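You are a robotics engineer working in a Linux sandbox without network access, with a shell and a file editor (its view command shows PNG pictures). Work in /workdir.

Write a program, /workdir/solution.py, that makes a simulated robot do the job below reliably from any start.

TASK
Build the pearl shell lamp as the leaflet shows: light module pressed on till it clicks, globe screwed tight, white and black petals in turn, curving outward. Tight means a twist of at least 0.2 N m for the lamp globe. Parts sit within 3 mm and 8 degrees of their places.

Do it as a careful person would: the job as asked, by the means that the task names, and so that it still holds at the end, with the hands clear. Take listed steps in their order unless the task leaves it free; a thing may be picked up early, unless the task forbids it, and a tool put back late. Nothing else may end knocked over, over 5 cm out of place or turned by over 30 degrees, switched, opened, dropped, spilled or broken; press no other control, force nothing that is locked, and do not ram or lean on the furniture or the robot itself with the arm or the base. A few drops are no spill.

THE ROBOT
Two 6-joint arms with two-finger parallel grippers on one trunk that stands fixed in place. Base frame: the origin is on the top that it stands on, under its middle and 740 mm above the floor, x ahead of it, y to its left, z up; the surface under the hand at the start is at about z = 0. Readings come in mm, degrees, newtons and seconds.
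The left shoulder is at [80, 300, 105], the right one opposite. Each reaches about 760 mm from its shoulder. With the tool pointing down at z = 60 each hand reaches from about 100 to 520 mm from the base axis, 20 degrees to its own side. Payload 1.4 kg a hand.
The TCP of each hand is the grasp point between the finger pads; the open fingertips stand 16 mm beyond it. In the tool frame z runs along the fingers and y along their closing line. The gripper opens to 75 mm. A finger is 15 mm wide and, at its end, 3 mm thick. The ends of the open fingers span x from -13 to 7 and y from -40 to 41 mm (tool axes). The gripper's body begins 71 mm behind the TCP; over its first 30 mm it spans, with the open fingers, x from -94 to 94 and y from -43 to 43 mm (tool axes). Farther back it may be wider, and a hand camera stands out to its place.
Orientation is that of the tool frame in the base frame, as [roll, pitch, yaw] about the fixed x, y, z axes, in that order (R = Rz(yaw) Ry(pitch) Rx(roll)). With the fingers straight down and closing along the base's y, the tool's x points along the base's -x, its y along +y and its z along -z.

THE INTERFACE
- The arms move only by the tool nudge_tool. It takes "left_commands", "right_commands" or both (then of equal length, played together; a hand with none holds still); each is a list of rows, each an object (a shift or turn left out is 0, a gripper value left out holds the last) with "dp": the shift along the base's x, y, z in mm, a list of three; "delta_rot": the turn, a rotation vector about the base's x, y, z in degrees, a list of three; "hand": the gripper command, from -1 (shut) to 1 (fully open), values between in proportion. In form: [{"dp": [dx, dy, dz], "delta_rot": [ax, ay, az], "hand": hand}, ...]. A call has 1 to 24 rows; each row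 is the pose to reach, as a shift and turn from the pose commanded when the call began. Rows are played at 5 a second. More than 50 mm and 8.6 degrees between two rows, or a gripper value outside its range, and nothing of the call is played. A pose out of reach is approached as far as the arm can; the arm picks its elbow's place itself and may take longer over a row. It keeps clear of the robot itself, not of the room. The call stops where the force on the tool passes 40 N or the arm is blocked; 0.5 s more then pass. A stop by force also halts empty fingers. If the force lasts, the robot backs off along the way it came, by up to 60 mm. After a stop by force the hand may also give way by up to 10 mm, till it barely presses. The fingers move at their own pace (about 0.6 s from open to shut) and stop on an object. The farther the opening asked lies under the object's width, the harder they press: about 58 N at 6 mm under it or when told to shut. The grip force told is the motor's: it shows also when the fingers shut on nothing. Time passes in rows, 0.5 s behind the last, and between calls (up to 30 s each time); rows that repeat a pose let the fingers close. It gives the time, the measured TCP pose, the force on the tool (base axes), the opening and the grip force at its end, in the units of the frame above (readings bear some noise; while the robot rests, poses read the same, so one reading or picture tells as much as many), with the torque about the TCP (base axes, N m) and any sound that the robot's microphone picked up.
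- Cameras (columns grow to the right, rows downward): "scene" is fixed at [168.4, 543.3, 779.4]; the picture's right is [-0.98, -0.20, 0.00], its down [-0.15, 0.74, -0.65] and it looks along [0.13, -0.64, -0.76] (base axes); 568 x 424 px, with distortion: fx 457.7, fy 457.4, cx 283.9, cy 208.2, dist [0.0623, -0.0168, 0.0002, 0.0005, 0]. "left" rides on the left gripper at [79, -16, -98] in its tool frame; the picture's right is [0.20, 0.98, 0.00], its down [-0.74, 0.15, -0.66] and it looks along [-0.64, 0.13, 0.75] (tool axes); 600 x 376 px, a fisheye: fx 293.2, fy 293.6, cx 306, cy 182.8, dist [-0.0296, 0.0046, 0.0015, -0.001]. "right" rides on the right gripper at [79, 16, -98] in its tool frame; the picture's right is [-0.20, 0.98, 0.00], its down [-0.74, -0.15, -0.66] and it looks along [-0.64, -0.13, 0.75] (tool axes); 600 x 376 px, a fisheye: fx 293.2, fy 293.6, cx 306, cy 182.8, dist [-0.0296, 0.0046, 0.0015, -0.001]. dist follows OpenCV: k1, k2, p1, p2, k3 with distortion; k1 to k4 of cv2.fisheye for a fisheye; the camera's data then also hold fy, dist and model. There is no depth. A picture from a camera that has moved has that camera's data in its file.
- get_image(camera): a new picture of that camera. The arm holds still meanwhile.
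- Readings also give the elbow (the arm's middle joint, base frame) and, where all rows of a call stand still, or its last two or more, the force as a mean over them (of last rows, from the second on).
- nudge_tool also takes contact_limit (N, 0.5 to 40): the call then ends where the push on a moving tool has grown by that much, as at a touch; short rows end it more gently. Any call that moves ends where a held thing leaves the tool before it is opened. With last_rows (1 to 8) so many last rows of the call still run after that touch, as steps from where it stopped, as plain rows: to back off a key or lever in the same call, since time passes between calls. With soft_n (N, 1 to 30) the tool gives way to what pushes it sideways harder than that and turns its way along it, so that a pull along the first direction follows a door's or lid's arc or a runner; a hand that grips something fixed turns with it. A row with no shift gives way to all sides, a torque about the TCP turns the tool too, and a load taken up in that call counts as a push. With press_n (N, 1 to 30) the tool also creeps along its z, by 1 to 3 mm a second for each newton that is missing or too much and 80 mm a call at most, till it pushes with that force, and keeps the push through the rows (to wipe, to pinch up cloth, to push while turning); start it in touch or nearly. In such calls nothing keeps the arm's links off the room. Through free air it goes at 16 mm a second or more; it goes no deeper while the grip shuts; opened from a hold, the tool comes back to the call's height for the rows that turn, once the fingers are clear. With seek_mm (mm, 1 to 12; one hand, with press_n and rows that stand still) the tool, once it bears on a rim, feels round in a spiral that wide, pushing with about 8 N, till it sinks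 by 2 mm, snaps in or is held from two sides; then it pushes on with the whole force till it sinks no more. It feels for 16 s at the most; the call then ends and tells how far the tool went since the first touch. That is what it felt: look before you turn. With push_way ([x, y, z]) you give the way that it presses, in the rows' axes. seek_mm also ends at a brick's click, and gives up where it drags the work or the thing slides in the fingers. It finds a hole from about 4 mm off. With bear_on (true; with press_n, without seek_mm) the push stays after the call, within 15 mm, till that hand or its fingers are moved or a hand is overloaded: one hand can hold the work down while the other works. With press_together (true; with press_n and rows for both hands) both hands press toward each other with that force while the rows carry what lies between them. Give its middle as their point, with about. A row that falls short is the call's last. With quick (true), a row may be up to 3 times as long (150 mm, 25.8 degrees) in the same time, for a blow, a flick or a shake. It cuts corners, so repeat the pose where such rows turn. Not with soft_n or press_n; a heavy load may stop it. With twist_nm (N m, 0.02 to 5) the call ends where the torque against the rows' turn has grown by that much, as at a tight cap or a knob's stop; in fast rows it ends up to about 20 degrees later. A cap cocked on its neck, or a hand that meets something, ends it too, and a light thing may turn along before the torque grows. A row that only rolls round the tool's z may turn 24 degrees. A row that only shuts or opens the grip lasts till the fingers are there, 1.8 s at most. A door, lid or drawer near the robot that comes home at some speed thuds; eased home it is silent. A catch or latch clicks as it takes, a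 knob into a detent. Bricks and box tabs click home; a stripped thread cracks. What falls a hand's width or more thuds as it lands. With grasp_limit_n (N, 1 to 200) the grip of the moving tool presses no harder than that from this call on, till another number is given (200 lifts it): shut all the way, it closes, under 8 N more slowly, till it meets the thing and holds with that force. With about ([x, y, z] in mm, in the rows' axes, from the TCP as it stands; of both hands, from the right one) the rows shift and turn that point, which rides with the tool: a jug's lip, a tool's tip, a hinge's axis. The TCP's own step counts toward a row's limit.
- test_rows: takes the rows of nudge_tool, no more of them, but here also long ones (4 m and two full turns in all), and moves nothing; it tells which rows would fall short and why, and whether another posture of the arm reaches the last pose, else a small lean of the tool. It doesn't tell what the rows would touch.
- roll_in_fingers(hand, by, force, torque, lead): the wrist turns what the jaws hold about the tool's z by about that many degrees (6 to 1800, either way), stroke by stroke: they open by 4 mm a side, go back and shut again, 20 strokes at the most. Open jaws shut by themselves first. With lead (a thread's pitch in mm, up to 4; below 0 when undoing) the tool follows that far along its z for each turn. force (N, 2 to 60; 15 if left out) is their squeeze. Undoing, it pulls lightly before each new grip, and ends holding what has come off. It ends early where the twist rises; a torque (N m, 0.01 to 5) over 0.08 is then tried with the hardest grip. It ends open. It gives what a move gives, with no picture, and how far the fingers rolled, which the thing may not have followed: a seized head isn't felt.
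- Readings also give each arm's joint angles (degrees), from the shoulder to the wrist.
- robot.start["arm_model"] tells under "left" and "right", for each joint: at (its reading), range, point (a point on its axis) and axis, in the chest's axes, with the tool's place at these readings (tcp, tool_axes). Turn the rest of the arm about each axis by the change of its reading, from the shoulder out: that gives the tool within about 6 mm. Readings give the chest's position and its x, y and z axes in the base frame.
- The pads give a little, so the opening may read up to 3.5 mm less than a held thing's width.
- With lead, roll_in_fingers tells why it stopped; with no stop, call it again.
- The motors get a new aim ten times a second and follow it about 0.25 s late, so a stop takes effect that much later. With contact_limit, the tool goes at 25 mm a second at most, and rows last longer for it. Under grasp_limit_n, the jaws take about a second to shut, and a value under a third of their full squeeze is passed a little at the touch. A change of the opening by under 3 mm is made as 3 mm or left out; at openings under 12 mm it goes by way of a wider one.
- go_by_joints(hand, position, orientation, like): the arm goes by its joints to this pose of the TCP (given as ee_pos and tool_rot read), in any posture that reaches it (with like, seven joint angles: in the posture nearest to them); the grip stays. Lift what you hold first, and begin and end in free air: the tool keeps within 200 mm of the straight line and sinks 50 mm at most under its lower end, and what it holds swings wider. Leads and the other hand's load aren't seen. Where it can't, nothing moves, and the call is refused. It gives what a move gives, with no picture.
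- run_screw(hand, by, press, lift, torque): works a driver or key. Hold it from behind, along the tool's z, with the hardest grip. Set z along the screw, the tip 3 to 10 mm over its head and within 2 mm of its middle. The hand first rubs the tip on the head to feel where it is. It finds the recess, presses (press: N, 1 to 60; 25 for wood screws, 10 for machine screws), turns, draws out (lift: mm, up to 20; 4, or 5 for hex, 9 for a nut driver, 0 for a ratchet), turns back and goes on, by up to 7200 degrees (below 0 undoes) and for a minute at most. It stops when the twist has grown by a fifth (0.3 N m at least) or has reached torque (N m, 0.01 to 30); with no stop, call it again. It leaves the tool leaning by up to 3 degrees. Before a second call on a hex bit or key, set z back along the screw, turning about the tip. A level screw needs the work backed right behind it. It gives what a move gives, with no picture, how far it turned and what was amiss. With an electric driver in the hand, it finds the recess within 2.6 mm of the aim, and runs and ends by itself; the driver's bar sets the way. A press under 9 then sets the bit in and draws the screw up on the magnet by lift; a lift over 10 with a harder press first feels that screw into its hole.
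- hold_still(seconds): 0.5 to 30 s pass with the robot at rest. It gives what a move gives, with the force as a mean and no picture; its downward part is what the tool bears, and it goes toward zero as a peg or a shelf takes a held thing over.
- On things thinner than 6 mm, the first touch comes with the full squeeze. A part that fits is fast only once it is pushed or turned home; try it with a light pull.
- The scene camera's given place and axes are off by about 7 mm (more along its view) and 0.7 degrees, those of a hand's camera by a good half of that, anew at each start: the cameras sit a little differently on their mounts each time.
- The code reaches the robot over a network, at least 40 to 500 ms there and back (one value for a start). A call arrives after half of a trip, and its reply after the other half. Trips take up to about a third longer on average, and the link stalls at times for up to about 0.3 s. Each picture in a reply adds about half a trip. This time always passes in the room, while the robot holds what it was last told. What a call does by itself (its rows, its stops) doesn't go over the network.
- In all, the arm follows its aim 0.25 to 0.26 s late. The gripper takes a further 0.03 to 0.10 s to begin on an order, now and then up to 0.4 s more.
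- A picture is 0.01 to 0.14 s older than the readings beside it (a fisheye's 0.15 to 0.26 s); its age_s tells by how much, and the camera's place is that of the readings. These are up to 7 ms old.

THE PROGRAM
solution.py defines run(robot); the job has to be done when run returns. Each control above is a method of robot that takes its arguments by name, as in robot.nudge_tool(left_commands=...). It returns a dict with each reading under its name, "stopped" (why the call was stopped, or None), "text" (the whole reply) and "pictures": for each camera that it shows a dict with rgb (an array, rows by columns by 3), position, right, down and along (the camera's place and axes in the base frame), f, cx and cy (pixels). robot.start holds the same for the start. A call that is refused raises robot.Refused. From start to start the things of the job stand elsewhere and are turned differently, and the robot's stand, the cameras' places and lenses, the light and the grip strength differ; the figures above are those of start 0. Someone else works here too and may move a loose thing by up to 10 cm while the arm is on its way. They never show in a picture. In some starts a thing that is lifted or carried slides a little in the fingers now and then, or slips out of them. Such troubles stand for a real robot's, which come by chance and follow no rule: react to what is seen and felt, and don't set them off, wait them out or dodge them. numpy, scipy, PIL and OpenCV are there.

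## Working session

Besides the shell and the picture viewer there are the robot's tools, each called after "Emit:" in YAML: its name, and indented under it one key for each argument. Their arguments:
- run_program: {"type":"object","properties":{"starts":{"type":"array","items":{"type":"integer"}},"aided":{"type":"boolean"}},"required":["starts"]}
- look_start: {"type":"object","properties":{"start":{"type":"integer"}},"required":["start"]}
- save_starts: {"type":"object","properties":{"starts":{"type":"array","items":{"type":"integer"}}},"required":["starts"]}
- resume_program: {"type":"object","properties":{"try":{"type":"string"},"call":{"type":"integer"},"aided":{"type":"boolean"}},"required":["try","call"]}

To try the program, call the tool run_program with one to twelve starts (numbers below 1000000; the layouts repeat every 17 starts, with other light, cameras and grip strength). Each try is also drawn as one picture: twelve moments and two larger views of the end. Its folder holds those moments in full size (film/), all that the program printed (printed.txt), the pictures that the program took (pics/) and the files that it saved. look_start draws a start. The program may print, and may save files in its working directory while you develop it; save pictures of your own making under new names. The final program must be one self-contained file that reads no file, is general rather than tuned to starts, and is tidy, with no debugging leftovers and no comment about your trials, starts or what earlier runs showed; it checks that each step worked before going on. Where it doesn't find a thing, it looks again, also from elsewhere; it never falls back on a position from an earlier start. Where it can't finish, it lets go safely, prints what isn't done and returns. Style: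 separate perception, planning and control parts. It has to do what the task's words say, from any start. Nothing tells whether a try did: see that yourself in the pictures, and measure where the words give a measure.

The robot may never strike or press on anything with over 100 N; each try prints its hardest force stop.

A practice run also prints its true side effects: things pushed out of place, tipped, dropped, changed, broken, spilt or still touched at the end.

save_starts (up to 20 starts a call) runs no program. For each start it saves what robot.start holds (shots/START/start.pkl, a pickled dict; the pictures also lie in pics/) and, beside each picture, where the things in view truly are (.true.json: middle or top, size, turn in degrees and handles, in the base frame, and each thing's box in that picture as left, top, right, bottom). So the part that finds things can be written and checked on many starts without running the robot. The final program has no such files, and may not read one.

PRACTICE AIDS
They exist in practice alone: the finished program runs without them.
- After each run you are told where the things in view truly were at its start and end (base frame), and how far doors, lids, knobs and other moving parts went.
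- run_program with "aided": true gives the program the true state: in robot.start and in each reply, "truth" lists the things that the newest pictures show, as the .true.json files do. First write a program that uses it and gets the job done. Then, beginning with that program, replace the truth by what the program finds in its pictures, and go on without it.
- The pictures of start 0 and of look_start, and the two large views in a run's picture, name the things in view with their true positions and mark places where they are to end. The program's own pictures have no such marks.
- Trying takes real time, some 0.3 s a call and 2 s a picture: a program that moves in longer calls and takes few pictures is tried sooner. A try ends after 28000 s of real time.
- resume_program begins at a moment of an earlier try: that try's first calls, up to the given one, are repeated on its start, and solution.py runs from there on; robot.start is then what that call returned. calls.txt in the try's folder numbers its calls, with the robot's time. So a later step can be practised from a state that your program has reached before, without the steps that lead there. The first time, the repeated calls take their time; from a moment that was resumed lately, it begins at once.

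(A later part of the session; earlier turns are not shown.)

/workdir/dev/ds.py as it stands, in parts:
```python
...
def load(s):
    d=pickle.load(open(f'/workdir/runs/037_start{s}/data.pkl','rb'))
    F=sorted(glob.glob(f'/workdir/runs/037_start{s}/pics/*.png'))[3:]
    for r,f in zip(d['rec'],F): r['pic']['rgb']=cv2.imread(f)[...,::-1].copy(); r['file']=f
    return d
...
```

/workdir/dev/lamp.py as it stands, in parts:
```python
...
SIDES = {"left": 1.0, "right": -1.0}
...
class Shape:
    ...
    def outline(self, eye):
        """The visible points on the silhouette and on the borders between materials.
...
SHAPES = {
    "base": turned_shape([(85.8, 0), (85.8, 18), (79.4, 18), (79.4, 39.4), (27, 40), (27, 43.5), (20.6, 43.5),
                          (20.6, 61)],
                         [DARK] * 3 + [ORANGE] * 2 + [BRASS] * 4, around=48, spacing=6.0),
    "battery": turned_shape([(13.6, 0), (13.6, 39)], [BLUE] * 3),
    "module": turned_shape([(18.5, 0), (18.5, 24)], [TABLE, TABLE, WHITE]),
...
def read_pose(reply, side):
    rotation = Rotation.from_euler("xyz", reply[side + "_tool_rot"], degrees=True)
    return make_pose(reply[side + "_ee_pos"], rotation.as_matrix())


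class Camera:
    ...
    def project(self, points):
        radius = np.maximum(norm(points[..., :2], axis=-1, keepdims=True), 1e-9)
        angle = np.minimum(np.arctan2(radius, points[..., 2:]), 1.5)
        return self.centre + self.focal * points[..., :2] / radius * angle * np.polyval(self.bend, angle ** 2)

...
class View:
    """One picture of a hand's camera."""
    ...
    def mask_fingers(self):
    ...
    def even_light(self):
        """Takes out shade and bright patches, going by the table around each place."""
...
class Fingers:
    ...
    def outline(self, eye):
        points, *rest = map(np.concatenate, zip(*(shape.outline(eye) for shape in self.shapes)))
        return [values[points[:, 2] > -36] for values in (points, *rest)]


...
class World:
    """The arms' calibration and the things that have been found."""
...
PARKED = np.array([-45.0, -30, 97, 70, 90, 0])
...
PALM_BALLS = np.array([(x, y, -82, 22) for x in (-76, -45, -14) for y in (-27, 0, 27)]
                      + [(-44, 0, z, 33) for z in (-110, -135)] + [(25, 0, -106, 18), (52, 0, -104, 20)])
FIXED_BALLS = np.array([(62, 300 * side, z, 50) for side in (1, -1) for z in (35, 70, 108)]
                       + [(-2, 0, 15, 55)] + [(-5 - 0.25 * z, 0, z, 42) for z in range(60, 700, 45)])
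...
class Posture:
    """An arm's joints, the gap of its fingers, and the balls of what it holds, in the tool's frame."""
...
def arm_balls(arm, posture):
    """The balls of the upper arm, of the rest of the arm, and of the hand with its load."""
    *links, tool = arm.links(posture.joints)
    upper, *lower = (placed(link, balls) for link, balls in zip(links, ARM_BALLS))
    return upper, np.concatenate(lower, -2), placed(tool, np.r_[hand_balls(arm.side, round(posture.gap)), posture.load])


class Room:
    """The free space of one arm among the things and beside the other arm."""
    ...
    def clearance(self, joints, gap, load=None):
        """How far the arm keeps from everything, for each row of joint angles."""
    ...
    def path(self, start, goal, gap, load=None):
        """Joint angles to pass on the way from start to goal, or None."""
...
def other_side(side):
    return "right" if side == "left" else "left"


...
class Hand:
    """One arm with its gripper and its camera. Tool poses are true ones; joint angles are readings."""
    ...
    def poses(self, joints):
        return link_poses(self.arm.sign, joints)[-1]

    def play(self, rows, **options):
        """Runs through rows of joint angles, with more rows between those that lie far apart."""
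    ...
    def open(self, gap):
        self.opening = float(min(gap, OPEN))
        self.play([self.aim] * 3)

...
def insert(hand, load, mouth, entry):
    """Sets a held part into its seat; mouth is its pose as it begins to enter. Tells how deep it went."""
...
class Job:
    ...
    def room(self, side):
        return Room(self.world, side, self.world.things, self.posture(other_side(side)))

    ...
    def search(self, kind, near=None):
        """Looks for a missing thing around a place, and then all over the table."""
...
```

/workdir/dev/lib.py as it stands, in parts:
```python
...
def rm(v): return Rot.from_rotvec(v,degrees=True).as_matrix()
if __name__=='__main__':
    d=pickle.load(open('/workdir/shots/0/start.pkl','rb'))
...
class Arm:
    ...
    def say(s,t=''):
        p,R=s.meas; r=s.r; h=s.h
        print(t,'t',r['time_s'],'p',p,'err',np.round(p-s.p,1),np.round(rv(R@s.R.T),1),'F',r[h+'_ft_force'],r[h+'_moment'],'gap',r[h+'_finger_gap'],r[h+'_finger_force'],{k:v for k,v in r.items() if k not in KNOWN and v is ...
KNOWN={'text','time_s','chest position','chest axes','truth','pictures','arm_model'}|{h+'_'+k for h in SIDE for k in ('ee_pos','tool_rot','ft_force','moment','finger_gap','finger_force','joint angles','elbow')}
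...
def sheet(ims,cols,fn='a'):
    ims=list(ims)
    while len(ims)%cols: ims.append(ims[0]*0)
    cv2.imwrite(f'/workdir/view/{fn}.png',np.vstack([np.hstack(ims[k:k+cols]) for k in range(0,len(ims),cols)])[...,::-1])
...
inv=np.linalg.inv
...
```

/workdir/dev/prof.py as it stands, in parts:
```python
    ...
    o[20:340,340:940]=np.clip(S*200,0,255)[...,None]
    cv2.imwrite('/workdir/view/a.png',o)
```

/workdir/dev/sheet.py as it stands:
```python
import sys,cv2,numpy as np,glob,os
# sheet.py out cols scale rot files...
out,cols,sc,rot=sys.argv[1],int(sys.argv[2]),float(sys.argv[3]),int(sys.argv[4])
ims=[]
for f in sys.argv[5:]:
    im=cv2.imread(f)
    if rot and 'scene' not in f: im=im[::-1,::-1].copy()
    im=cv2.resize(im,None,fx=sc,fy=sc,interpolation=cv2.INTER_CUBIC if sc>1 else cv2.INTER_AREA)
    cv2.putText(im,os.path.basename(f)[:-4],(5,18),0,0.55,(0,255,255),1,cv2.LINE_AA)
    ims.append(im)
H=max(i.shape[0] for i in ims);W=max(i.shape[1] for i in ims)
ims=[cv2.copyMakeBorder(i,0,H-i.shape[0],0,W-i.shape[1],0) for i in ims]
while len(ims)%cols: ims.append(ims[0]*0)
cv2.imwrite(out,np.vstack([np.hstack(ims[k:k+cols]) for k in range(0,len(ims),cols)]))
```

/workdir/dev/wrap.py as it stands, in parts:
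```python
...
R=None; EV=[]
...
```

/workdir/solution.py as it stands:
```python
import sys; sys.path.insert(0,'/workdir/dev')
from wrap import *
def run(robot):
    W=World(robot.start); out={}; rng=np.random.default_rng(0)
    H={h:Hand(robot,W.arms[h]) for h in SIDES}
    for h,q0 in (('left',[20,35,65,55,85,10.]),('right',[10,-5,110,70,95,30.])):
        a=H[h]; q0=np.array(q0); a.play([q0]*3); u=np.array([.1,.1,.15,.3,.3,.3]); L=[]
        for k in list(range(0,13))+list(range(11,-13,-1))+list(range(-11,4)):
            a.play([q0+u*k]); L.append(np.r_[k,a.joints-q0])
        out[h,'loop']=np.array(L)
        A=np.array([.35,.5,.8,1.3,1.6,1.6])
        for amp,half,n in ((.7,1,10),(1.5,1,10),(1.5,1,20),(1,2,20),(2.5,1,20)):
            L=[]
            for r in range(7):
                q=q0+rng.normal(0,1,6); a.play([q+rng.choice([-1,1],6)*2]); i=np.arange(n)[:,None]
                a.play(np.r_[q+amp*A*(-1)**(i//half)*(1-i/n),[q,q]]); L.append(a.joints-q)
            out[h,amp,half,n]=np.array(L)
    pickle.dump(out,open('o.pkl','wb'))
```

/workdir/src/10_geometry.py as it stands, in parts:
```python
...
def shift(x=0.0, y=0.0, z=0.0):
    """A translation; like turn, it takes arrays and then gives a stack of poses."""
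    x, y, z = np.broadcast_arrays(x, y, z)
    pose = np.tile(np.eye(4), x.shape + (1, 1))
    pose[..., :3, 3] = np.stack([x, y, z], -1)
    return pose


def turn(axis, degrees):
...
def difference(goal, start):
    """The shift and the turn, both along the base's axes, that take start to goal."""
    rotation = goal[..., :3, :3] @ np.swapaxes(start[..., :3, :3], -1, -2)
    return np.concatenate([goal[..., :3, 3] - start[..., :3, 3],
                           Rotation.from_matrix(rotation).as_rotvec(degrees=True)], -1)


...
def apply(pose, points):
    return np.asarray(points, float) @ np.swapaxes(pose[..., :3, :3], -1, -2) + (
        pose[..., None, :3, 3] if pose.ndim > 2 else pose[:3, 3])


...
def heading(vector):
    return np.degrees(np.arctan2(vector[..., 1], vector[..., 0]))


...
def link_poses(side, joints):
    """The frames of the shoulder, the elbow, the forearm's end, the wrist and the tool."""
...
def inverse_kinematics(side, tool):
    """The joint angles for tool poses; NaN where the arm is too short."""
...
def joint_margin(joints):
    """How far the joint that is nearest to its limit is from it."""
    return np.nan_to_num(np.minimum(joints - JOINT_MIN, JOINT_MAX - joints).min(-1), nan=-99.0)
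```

```bash
cd /workdir/dev && python - <<'E'
from wrap import *
np.set_printoptions(precision=2,suppress=True,linewidth=220)
for h,q0 in (('left',[20,35,65,55,85,10.]),('right',[10,-5,110,70,95,30.])):
    O=[pickle.load(open(f'/workdir/runs/041_start{s}/o.pkl','rb')) for s in (119,123,129)]; q0=np.array(q0)
    for k in O[0]:
        if k[0]!=h or k[1]=='loop': continue
        E=np.concatenate([o[k]-o[k].mean(0) for o in O]); T0=link_poses(SIDES[h],q0)[-1]; T=link_poses(SIDES[h],q0+E)[-1]
        d=difference(T,T0); print(k,'sd tcp',d.std(0),'tab',difference(T@shift(z=80),T0@shift(z=80)).std(0)[:3],'c23 %.2f c34 %.2f'%(np.corrcoef(E[:,1],E[:,2])[0,1],np.corrcoef(E[:,2],E[:,3])[0,1]))
d=pickle.load(open('/workdir/runs/040_start119/log.pkl','rb'))['log']
E=[]
for n,name,k,r in d[52:170]:
    if name=='nudge_tool': E.append(inverse_kinematics(1,read_pose(r,'left'))-np.delete(r['left_joint angles'],2))
print(np.mean(E,0),np.std(E,0))
E
grep -n "" /workdir/runs/041_start119/calls.txt | sed -n 1,5p
```

```text
('left', 0.7, 1, 10) sd tcp [1.19 0.72 1.43 0.23 0.26 0.2 ] tab [1.48 0.97 1.54] c23 -0.57 c34 -0.58
('left', 1.5, 1, 10) sd tcp [0.89 0.46 0.84 0.06 0.17 0.07] tab [1.09 0.49 0.94] c23 -0.90 c34 -0.68
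('left', 1.5, 1, 20) sd tcp [1.22 0.65 1.71 0.18 0.29 0.18] tab [1.57 0.88 1.88] c23 -0.56 c34 -0.40
('left', 1, 2, 20) sd tcp [0.88 0.6  1.19 0.1  0.25 0.11] tab [1.18 0.67 1.33] c23 -0.53 c34 -0.34
('left', 2.5, 1, 20) sd tcp [0.68 0.59 0.91 0.07 0.17 0.09] tab [0.83 0.66 1.01] c23 -0.71 c34 -0.64
('right', 0.7, 1, 10) sd tcp [0.69 0.58 0.3  0.19 0.11 0.23] tab [0.8  0.78 0.29] c23 -0.81 c34 -0.28
('right', 1.5, 1, 10) sd tcp [0.43 0.43 0.33 0.05 0.11 0.12] tab [0.55 0.45 0.34] c23 -0.65 c34 -0.37
('right', 1.5, 1, 20) sd tcp [0.43 0.45 0.27 0.13 0.11 0.15] tab [0.47 0.55 0.27] c23 -0.85 c34 -0.36
('right', 1, 2, 20) sd tcp [0.5  0.3  0.48 0.07 0.13 0.11] tab [0.64 0.33 0.49] c23 -0.47 c34 -0.54
('right', 2.5, 1, 20) sd tcp [0.53 0.32 0.27 0.06 0.1  0.13] tab [0.63 0.34 0.28] c23 -0.72 c34 -0.07
[ 0.   -0.01 -0.01  0.01  0.    0.  ] [0.03 0.05 0.08 0.07 0.05 0.04]
1:1 2.2 s nudge_tool
2:2 3.0 s nudge_tool
3:3 3.8 s nudge_tool
4:4 4.6 s nudge_tool
5:5 5.6 s nudge_tool
```

```bash
cd /workdir
cat > dev/ev.py <<'E'
from wrap import *
import lib
np.set_printoptions(precision=2,suppress=True,linewidth=220)
class Run:
    def __init__(s,run):
        s.dir=glob.glob(f'/workdir/runs/{run}*')[0]; d=pickle.load(open(s.dir+'/log.pkl','rb')); s.log={n:(a,k,r) for n,a,k,r in d['log']}; s.ev=d['ev']; s.arms=d['arms']
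    def view(s,n,gap=None):
        a,k,r=s.log[n]; h=k['camera']; p={**r['pic'],'rgb':cv2.imread(f'{s.dir}/v/{n}.png')[...,::-1].copy()}
        m=n
        while gap is None: m-=1; gap=s.log[m][2].get(h+'_finger_gap')
        v=View(s.arms[h],p,gap); v.raw=p['rgb']; v.mask_fingers(); v.even_light(); v.truth=r.get('truth'); return v
    def job(s,n): return pickle.load(open(f'{s.dir}/ck/{n}.pkl','rb'))
def over(v,items,k=3,size=(400,400),at=None,mask=False):
    im=cv2.resize(v.raw,None,fx=k,fy=k,interpolation=cv2.INTER_CUBIC)
    if mask: im[cv2.resize(v.free,None,fx=k,fy=k,interpolation=0)==0]//=2
    for shape,T,col in items:
        for u in v.camera.project(apply(T,shape.outline(inv(T)[:3,3])[0])): cv2.circle(im,tuple(np.round((u+.5)*k-.5).astype(int)),1,col,-1)
    c=(v.camera.project(apply(items[0][1],items[0][0].middle)) if at is None else np.array(at))*k
    x=int(np.clip(c[0]-size[0]/2,0,im.shape[1]-size[0])); y=int(np.clip(c[1]-size[1]/2,0,im.shape[0]-size[1]))
    return np.ascontiguousarray(im[y:y+size[1],x:x+size[0]][::-1,::-1])
def tile(R,n,k=2,size=(400,400)):
    v=R.view(n); it=[]
    for e in R.ev:
        if e['n']!=n: continue
        if e['k']=='load': S=SHAPES[e['after'].kind]; it+=[(S,inv(e['camera'])@e['after'].pose,(255,0,0)),(S,inv(e['camera'])@e['before'].pose,(0,255,0))]
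        else: it+=[(SHAPES[e['kind']],e['after'],(255,0,255))]
    im=over(v,it,k,size) if it else cv2.resize(v.raw[::-1,::-1],size); cv2.putText(im,str(n),(4,16),0,.55,(255,255,0),2); return im
if __name__=='__main__':
    k=float(sys.argv[1]); ims=[]
    for a in sys.argv[2:]:
        run,ns=a.split(':'); R=Run(run); ims+=[tile(R,int(n),k) for n in ns.split(',')]
    if os.path.exists('/workdir/view/a.png'): os.remove('/workdir/view/a.png')
    lib.sheet(ims,min(len(ims),3))
E
cd dev; grep -v "^Trying" ../runs/040_start123/out.txt | sed -n 36,48p | cut -c1-330;  grep -c Trying ../runs/040_start123/out.txt; grep "^Trying" ../runs/040_start12[39]/out.txt | sort | uniq -c; python ev.py 2 040_start123:55,114,118,161 040_start119:55 040_start129:143
```

```text
[167 312s] FIT left cost 3.0 [221.8 35.2 54.7] down 74.7
[170 316s]   load own True 8 seen 0.85 m 0.80 step [-0. -0. -0. -0. -0. -0.1] sd [0.6 0.2 0.3 0.1 0.3 0.7] truth [219.0, 37.0, 137.0] tilt 1 err [ 5.5 -0.6 1.8] dtilt 0.4
[172 318s] FIT left cost 3.0 [221.8 35.2 54.7] down 74.7
[175 321s]   load own True 8 seen 0.85 m 0.82 step [ 0. -0. -0. -0. -0. -0.] sd [0.5 0.2 0.3 0.1 0.3 0.7] truth [220.0, 36.0, 139.0] tilt 1 err [ 5.2 -0.4 1.9] dtilt 0.4
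[177 323s] FIT left cost 3.0 [221.8 35.2 54.7] down 74.7
[180 327s]   load own True 8 seen 0.86 m 0.81 step [-0. -0. -0. -0. 0. -0.1] sd [0.5 0.2 0.3 0.1 0.3 0.7] truth [219.0, 36.0, 138.0] tilt 1 err [ 5.4 -0.9 2. ] dtilt 0.4
[182 328s] FIT left cost 3.0 [221.8 35.2 54.7] down 74.7
[185 332s]   load own True 8 seen 0.85 m 0.80 step [-0.1 0. 0. 0.1 0.1 -0. ] sd [0.5 0.2 0.3 0.1 0.3 0.7] truth [220.0, 37.0, 138.0] tilt 1 err [ 4.9 -1. 1.9] dtilt 0.4
[187 334s] FIT left cost 2.9 [221.8 35.2 54.7] down 74.6
[190 337s]   load own True 8 seen 0.85 m 0.79 step [ 0.1 -0. -0. -0.1 -0.1 -0. ] sd [0.5 0.2 0.3 0.1 0.3 0.7] truth [220.0, 36.0, 140.0] tilt 1 err [ 4.2 -1.3 2.4] dtilt 0.6
[192 339s] FIT left cost 3.0 [221.8 35.2 54.7] down 74.7
[195 343s]   load own True 8 seen 0.85 m 0.80 step [-0.1 0. 0. 0.1 0.1 0. ] sd [0.5 0.2 0.3 0.1 0.3 0.7] truth [219.0, 38.0, 136.0] tilt 1 err [ 5.3 -0.5 2.4] dtilt 0.4
[197 345s] FIT left cost 2.9 [221.8 35.2 54.7] down 74.6
22
      2 ../runs/040_start123/out.txt:Trying again: the battery has not gone in.
     20 ../runs/040_start123/out.txt:Trying again: the lamp is not where it was.
      2 ../runs/040_start129/out.txt:Trying again: the battery has not gone in.
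      4 ../runs/040_start129/out.txt:Trying again: the globe has not gone in.
      4 ../runs/040_start129/out.txt:Trying again: the lamp is not where it was.
      1 ../runs/040_start129/out.txt:Trying again: the right hand has missed the battery.
```

View /workdir/view/a.png

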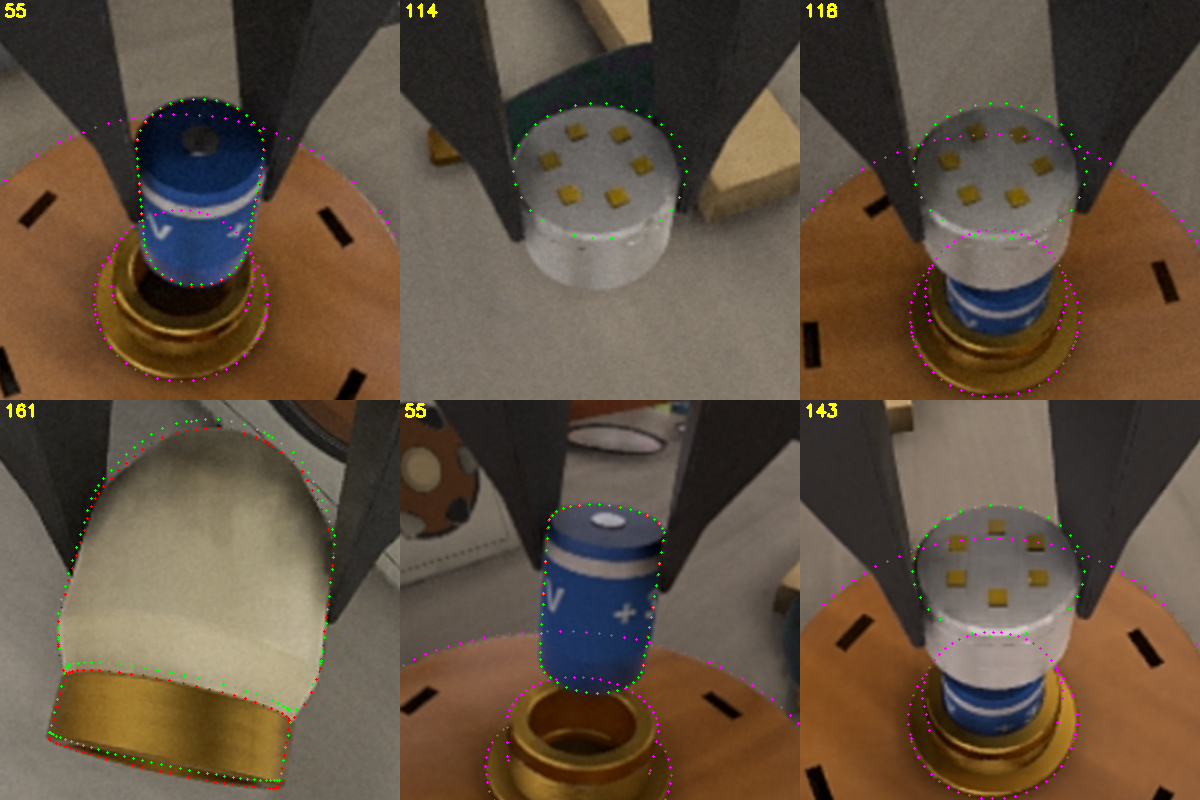

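```bash
cd /workdir/dev; grep -v "^Trying" ../runs/040_start129/out.txt | sed -n 33,52p | cut -c1-330; rm ../view/a.png; python sheet.py ../view/a.png 2 0.8 1 ../runs/040_start123/v/170.png $(ls ../runs/040_start129/v/*.png | sort -V | awk -F/ '{n=$NF+0; if(n>176) print}' | head -3)
```

```text
[163 335s] PICK globe right cost 5.4 w 56.5 open 75.0 gc 1.0 at [ 125.8 -498.6 29.1] down 30.
[166 343s]   take truth [124.0, -497.0, 29.0] tilt 90 err [ 4.3 -2.6 2.2] dtilt 0.6
[170 354s]   gap 57.6 slip [ 1.9 -0. 0.4 -0. 0.3 0. ]
[172 356s]   load own True 8 seen 0.77 m 0.90 step [ 11.8 -0.3 0. -0.8 -12.4 -0. ] sd [0.7 0.7 0.9 0.7 0.6 0.9] truth [124.0, -497.0, 73.0] tilt 90 err [ 3.8 -2.3 -2.2] dtilt -12.0
[172 356s] FIT right cost 1.6 [ 328.5 -203.5 52.6] down 46.8
[177 368s]   load own True 8 seen 0.69 m 0.77 step [-1.1 0.2 0.9 0.1 0.5 0. ] sd [0.6 0.6 0.7 0.6 0.6 0.9] truth [323.0, -199.0, 139.0] tilt 13 err [ 4.2 -2.2 -0.9] dtilt -11.1
[177 368s]   lamp moved 0.8 slots 1 m 0.64 truth [328.0, -204.0, 31.0] tilt 0 err [ 0.3 0.1 -0.1] dtilt 0.5
   [191] heard pop
[191 404s]   insert 25.9 [-0.1 -1.4 7.1] [-0. 1.7 7.2] [ 0.5 -1.2 6.4] [ 2.6 -0.2 3.1] [ 5.5 -0.9 2.8] [ 6.9 -1.2 2.2] [ 8.9 -1.6 1.7] [10.5 -2.4 -0. ] [10.7 -2.6 -1.6] [10.5 -2.2 -3.3] [ 9.2 -1.5 -7.8] [ 9.5 -1.8 -15.5] [ 11.8 -1.9 -21.3] [ 14.3 -0.8 -25.9] [-0.9, 1.2, 2.8]
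   [192] heard snap
[194 410s] FIT right cost 1.6 [ 328.5 -204. 52.9] down 47.3
[197 414s]   load own True 8 seen 0.73 m 0.78 step [-14.6 -0.7 0.7 -0.3 15.5 -0.5] sd [0.6 0.6 0.9 0.6 0.7 2.4] truth [325.0, -203.0, 142.0] tilt 13 err [ 1.4 -1.1 0. ] dtilt 2.3
[197 414s]   lamp moved 0.3 slots 1 m 0.60 truth [328.0, -204.0, 31.0] tilt 0 err [ 0.2 -0.1 -0. ] dtilt 0.5
[206 437s]   insert 28.7 [-1.4 0.7 4.2] [0.4 0. 7.7] [-0.6 -0.6 -1.5] [-1.4 -1.1 -3.5] [-2. -0.6 -5.6] [-2.6 -0.5 -6.9] [ -1.9 -0.3 -13.8] [ -1.3 -0.2 -21.3] [ -0.8 -0.1 -28.7] [1.3, -0.3, 2.1]
[209 443s] FIT right cost 2.2 [ 328.4 -204.2 53. ] down 62.8
[212 447s]   load own True 8 seen 0.71 m 0.75 step [ 17.8 0.3 1.1 -0.6 -20.7 -1.6] sd [2.7 2.6 0.9 2.9 3.1 2.7] truth [327.0, -205.0, 141.0] tilt 3 err [ 4.8 -0.9 1.9] dtilt 18.2
[214 449s] FIT right cost 1.5 [ 328.4 -204.2 53. ] down 42.1
[218 455s]   load own True 8 seen 0.71 m 0.75 step [-17.8 -1. -0.9 -0. 20.6 -0.7] sd [0.6 0.6 0.9 0.6 0.6 2.4] truth [326.0, -201.0, 140.0] tilt 19 err [ 1.3 -1.9 -0.8] dtilt 2.2
[218 455s]   lamp moved 1.1 slots 1 m 0.65 truth [328.0, -204.0, 31.0] tilt 0 err [ 0.1 -1.2 -0.4] dtilt 0.6
[227 479s]   insert 23.9 [-1. -1.5 4.3] [ 0.8 -0.7 6.7] [-0.8 1.2 7.9] [ 0.4 -1. -1.9] [ 1.1 -2.1 -4.4] [ 0.9 -1.6 -8. ] [ 1.2 -1.4 -16.3] [ 2.1 -0.9 -22.7] [ 4.9 -0.1 -23.9] [0.9, 0.0, 6.2]
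```

View /workdir/view/a.png

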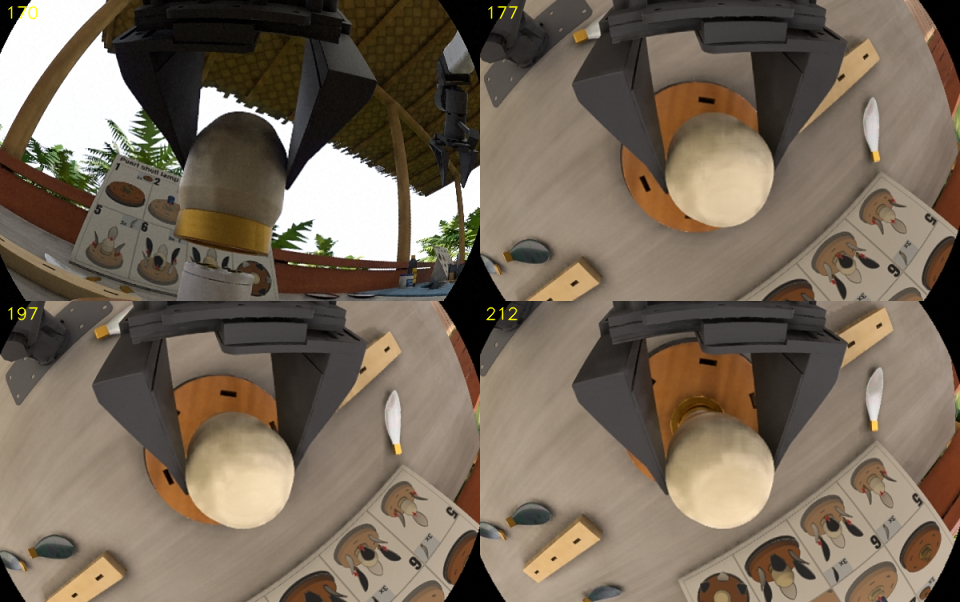

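```bash
cd /workdir
cat > solution.py <<'E'
import sys; sys.path.insert(0,'/workdir/dev')
from wrap import *
def run(robot):
    W=World(robot.start); out=[]; s=int(re.search(r'start(\d+)',os.getcwd()).group(1)); rng=np.random.default_rng(s)
    h='left' if s%2 else 'right'; a=Hand(robot,W.arms[h]); W.arms[h].values*=0; room=Room(W,h,[]); sg=SIDES[h]
    a.play([np.array([0,-25,97,70,90,0.])]*2); o=Hand(robot,W.arms[other_side(h)]); o.play([PARKED])
    for gap in (75,34):
      a.open(gap); n=0
      while n<170:
        if rng.random()<.7: r,az=rng.uniform(70,200),rng.uniform(-100,100); p=np.array([60+r*np.cos(az/57.3),300*sg+r*np.sin(az/57.3),rng.uniform(15,170)])
        else: p=np.array([rng.uniform(40,190),rng.uniform(-120,120),rng.uniform(15,220)]); az=heading(p-[60,300*sg,0])
        T=shift(*p)@turn('z',az+rng.uniform(-40,40))@turn('y',180+rng.uniform(-25,50))@turn('z',rng.uniform(-115,115))
        q=inverse_kinematics(sg,T)
        if not joint_margin(q)>3: continue
        c=room.clearance(q[None],gap)[0]
        if not -15<c<29: continue
        q1=np.r_[q[0],-25,97,70,90,q[5]]; Q=np.r_[np.linspace(a.aim,q1,4)[1:],np.linspace(q1,q,9)[1:]]; n+=1
        rows=[{'dp':x[:3].tolist(),'delta_rot':x[3:].tolist()} for x in difference(a.poses(Q),a.poses(a.aim))]
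        try: t=robot.test_rows(**{h+'_commands':rows})['text']
        except robot.Refused as e: t='REF '+str(e)
        out.append((h,gap,Q,c,t))
    pickle.dump(out,open('o.pkl','wb'))
E
```

```text
(no output)
```

Emit:
run_program:
  starts: [119,136]
  aided: true

```text
start 119: the program ran to its end; ended at 35 s after 344 calls; force stops 0; side effects: none; picture: runs/042_start119/film.png
truly, at the start (base frame, mm): lamp base middle [367.0, -104.0, 31.0], turned 72.0 degrees; lamp battery middle [443.0, 154.0, 20.0], turned 60.0 degrees; white shell petal middle [363.0, 251.0, 10.0], turned -106.0 degrees; white shell petal middle [109.0, -126.0, 10.0], turned -64.0 degrees; white shell petal middle [218.0, -172.0, 10.0], turned 132.0 degrees; black shell petal middle [319.0, -391.0, 10.0], turned -175.0 degrees; black shell petal middle [340.0, -273.0, 16.0], turned 16.0 degrees; black shell petal middle [311.0, -527.0, 2.0], turned -172.0 degrees; light module middle [174.0, -485.0, 12.0], turned 45.0 degrees; lamp globe middle [180.0, -343.0, 29.0], turned 123.0 degrees; leaflet middle [657.0, -65.0, 133.0], turned -95.0 degrees; polished half shell middle [670.0, -550.0, 6.0], turned -90.0 degrees
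truly, at the end (base frame, mm): lamp base middle [367.0, -104.0, 31.0], turned 72.0 degrees; lamp battery middle [443.0, 154.0, 20.0], turned 60.0 degrees; white shell petal middle [363.0, 251.0, 10.0], turned -106.0 degrees; white shell petal middle [109.0, -126.0, 10.0], turned -64.0 degrees; white shell petal middle [218.0, -172.0, 10.0], turned 132.0 degrees; black shell petal middle [319.0, -391.0, 10.0], turned -175.0 degrees; black shell petal middle [340.0, -273.0, 16.0], turned 16.0 degrees; black shell petal middle [311.0, -527.0, 2.0], turned -172.0 degrees; light module middle [174.0, -485.0, 12.0], turned 45.0 degrees; lamp globe middle [180.0, -343.0, 29.0], turned 123.0 degrees

start 136: the program ran to its end; ended at 79 s after 344 calls; force stops 0; side effects: none; picture: runs/042_start136/film.png
truly, at the start (base frame, mm): lamp base middle [367.0, -104.0, 31.0], turned 72.0 degrees; lamp battery middle [443.0, 154.0, 20.0], turned 60.0 degrees; white shell petal middle [363.0, 251.0, 10.0], turned -106.0 degrees; white shell petal middle [109.0, -126.0, 10.0], turned -64.0 degrees; white shell petal middle [218.0, -172.0, 10.0], turned 132.0 degrees; black shell petal middle [319.0, -391.0, 10.0], turned -175.0 degrees; black shell petal middle [340.0, -273.0, 16.0], turned 16.0 degrees; black shell petal middle [311.0, -527.0, 2.0], turned -172.0 degrees; light module middle [174.0, -485.0, 12.0], turned 45.0 degrees; lamp globe middle [180.0, -343.0, 29.0], turned 123.0 degrees; leaflet middle [657.0, -65.0, 133.0], turned -95.0 degrees; polished half shell middle [670.0, -550.0, 6.0], turned -90.0 degrees
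truly, at the end (base frame, mm): lamp base middle [367.0, -104.0, 31.0], turned 72.0 degrees; lamp battery middle [443.0, 154.0, 20.0], turned 60.0 degrees; white shell petal middle [363.0, 251.0, 10.0], turned -106.0 degrees; white shell petal middle [109.0, -126.0, 10.0], turned -64.0 degrees; white shell petal middle [218.0, -172.0, 10.0], turned 132.0 degrees; black shell petal middle [319.0, -391.0, 10.0], turned -175.0 degrees; black shell petal middle [340.0, -273.0, 16.0], turned 16.0 degrees; black shell petal middle [311.0, -527.0, 2.0], turned -172.0 degrees; light module middle [174.0, -485.0, 12.0], turned 45.0 degrees; lamp globe middle [180.0, -343.0, 29.0], turned 123.0 degrees
```

```bash
cd /workdir/dev && cat > selfc.py <<'E'
from wrap import *
np.set_printoptions(precision=0,suppress=True,linewidth=220)
D=[x for s in (119,136) for x in pickle.load(open(f'/workdir/runs/042_start{s}/o.pkl','rb'))]
W=World(pickle.load(open('/workdir/shots/0/start.pkl','rb')))
for a in W.arms.values(): a.values=a.values*0
def nearest(h,gap,q):
    up,lo,hand=arm_balls(W.arms[h],Posture(q,gap)); B=np.r_[lo,hand]; O=np.r_[FIXED_BALLS,up]
    G=cdist(B[:,:3],O[:,:3])-B[:,3:]-O[:,3]; G[:5,-5:]=99; G[:8,-2:]=99; i,j=np.unravel_index(G.argmin(),G.shape)
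    nl=len(lo); name=f'arm{i}' if i<nl else 'cam' if i==len(B)-1 else f'palm{i-(len(B)-1-len(PALM_BALLS))}' if i>=len(B)-1-len(PALM_BALLS) else 'finger'
    return G.min(),name,('col%d'%(j%3) if j<6 else 'mast' if j<len(FIXED_BALLS) else 'up%d'%(j-len(FIXED_BALLS)))
if __name__=='__main__':
    print([t[:300] for *_,t in D if 'body' in t][:2],[t[:200] for *_,t in D if 'body' not in t][:2])
    from collections import defaultdict
    S=defaultdict(lambda:([],[]))
    for h,gap,Q,c,t in D:
        g,a,b=nearest(h,gap,Q[-1]); S[a,b]['body' in t].append(g)
    for k,(ok,bad) in sorted(S.items()):
        print(k,'ok',len(ok),np.sort(ok)[:4],'bad',len(bad),np.sort(bad)[-6:])
E
python selfc.py
```

```text
["left hand would fall short: row 11 (row 11: the arm would meet the robot's body; short by 25.0 mm and 11.0 degrees; no clear posture reaches the last pose from here)", "left hand would fall short: row 10, 11 (row 10: the arm would meet the robot's body; short by 6.0 mm and 2.0 degrees; no clear posture reaches the last pose from here)"] ['every row is in reach', 'every row is in reach']
('arm0', 'up0') ok 8 [99. 99. 99. 99.] bad 0 []
('arm5', 'mast') ok 1 [6.] bad 3 [ 1.  4. 10.]
('arm7', 'col2') ok 1 [56.] bad 0 []
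('arm7', 'mast') ok 0 [] bad 2 [-14.  -2.]
('cam', 'col1') ok 0 [] bad 1 [10.]
('cam', 'col2') ok 46 [-9. -7. -1.  2.] bad 28 [ 6.  7. 10. 14. 23. 32.]
('cam', 'mast') ok 33 [-13.  -4.  -1.   0.] bad 6 [-15. -10. -10.  14.  14.  37.]
('cam', 'up0') ok 98 [-13. -13.  -9.  -9.] bad 18 [ 8. 16. 16. 22. 22. 28.]
('cam', 'up1') ok 52 [-7. -7. -7. -4.] bad 10 [-7. -5. -0.  4.  7. 13.]
('cam', 'up2') ok 2 [55. 89.] bad 0 []
('finger', 'col0') ok 49 [-7. -4. -1.  5.] bad 22 [29. 30. 30. 31. 38. 46.]
('finger', 'col1') ok 29 [ 1.  9.  9. 10.] bad 29 [21. 21. 24. 27. 29. 31.]
('finger', 'col2') ok 27 [ 0. 10. 13. 15.] bad 53 [16. 19. 24. 24. 24. 29.]
('finger', 'mast') ok 29 [12. 14. 14. 15.] bad 18 [ 6.  9. 13. 14. 17. 28.]
('finger', 'up0') ok 1 [59.] bad 0 []
('palm0', 'col2') ok 0 [] bad 1 [9.]
('palm0', 'mast') ok 10 [ 3. 15. 16. 22.] bad 8 [-7. -2. -0.  1.  6. 20.]
('palm1', 'mast') ok 4 [ 5. 18. 25. 62.] bad 3 [-11. -11.  -9.]
('palm12', 'col2') ok 9 [ 3. 15. 15. 20.] bad 5 [-15. -14.  -5.   5.  12.]
('palm12', 'up0') ok 0 [] bad 3 [4. 5. 8.]
('palm2', 'col2') ok 3 [ 7. 36. 54.] bad 3 [-12.  10.  12.]
('palm2', 'mast') ok 12 [-7.  7.  8. 12.] bad 10 [-8.  1.  7. 10. 10. 21.]
('palm3', 'col2') ok 3 [16. 19. 34.] bad 1 [3.]
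('palm5', 'col2') ok 4 [20. 20. 24. 77.] bad 4 [-11. -10.   6.   8.]
('palm5', 'mast') ok 0 [] bad 1 [2.]
('palm6', 'col2') ok 9 [ 9. 12. 16. 17.] bad 9 [-4. -1. -1.  5. 24. 26.]
('palm8', 'col2') ok 8 [16. 32. 61. 62.] bad 4 [-11.  -3.   4.  10.]
```

```bash
cd /workdir; wc -l src/*.py; ls runs | tail -5
```

```text
  138 src/10_geometry.py
  134 src/15_shapes.py
  338 src/20_vision.py
  340 src/25_world.py
  161 src/30_room.py
  355 src/35_routes.py
  179 src/40_control.py
  345 src/50_job.py
 1990 total
041_start119
041_start123
041_start129
042_start119
042_start136
```

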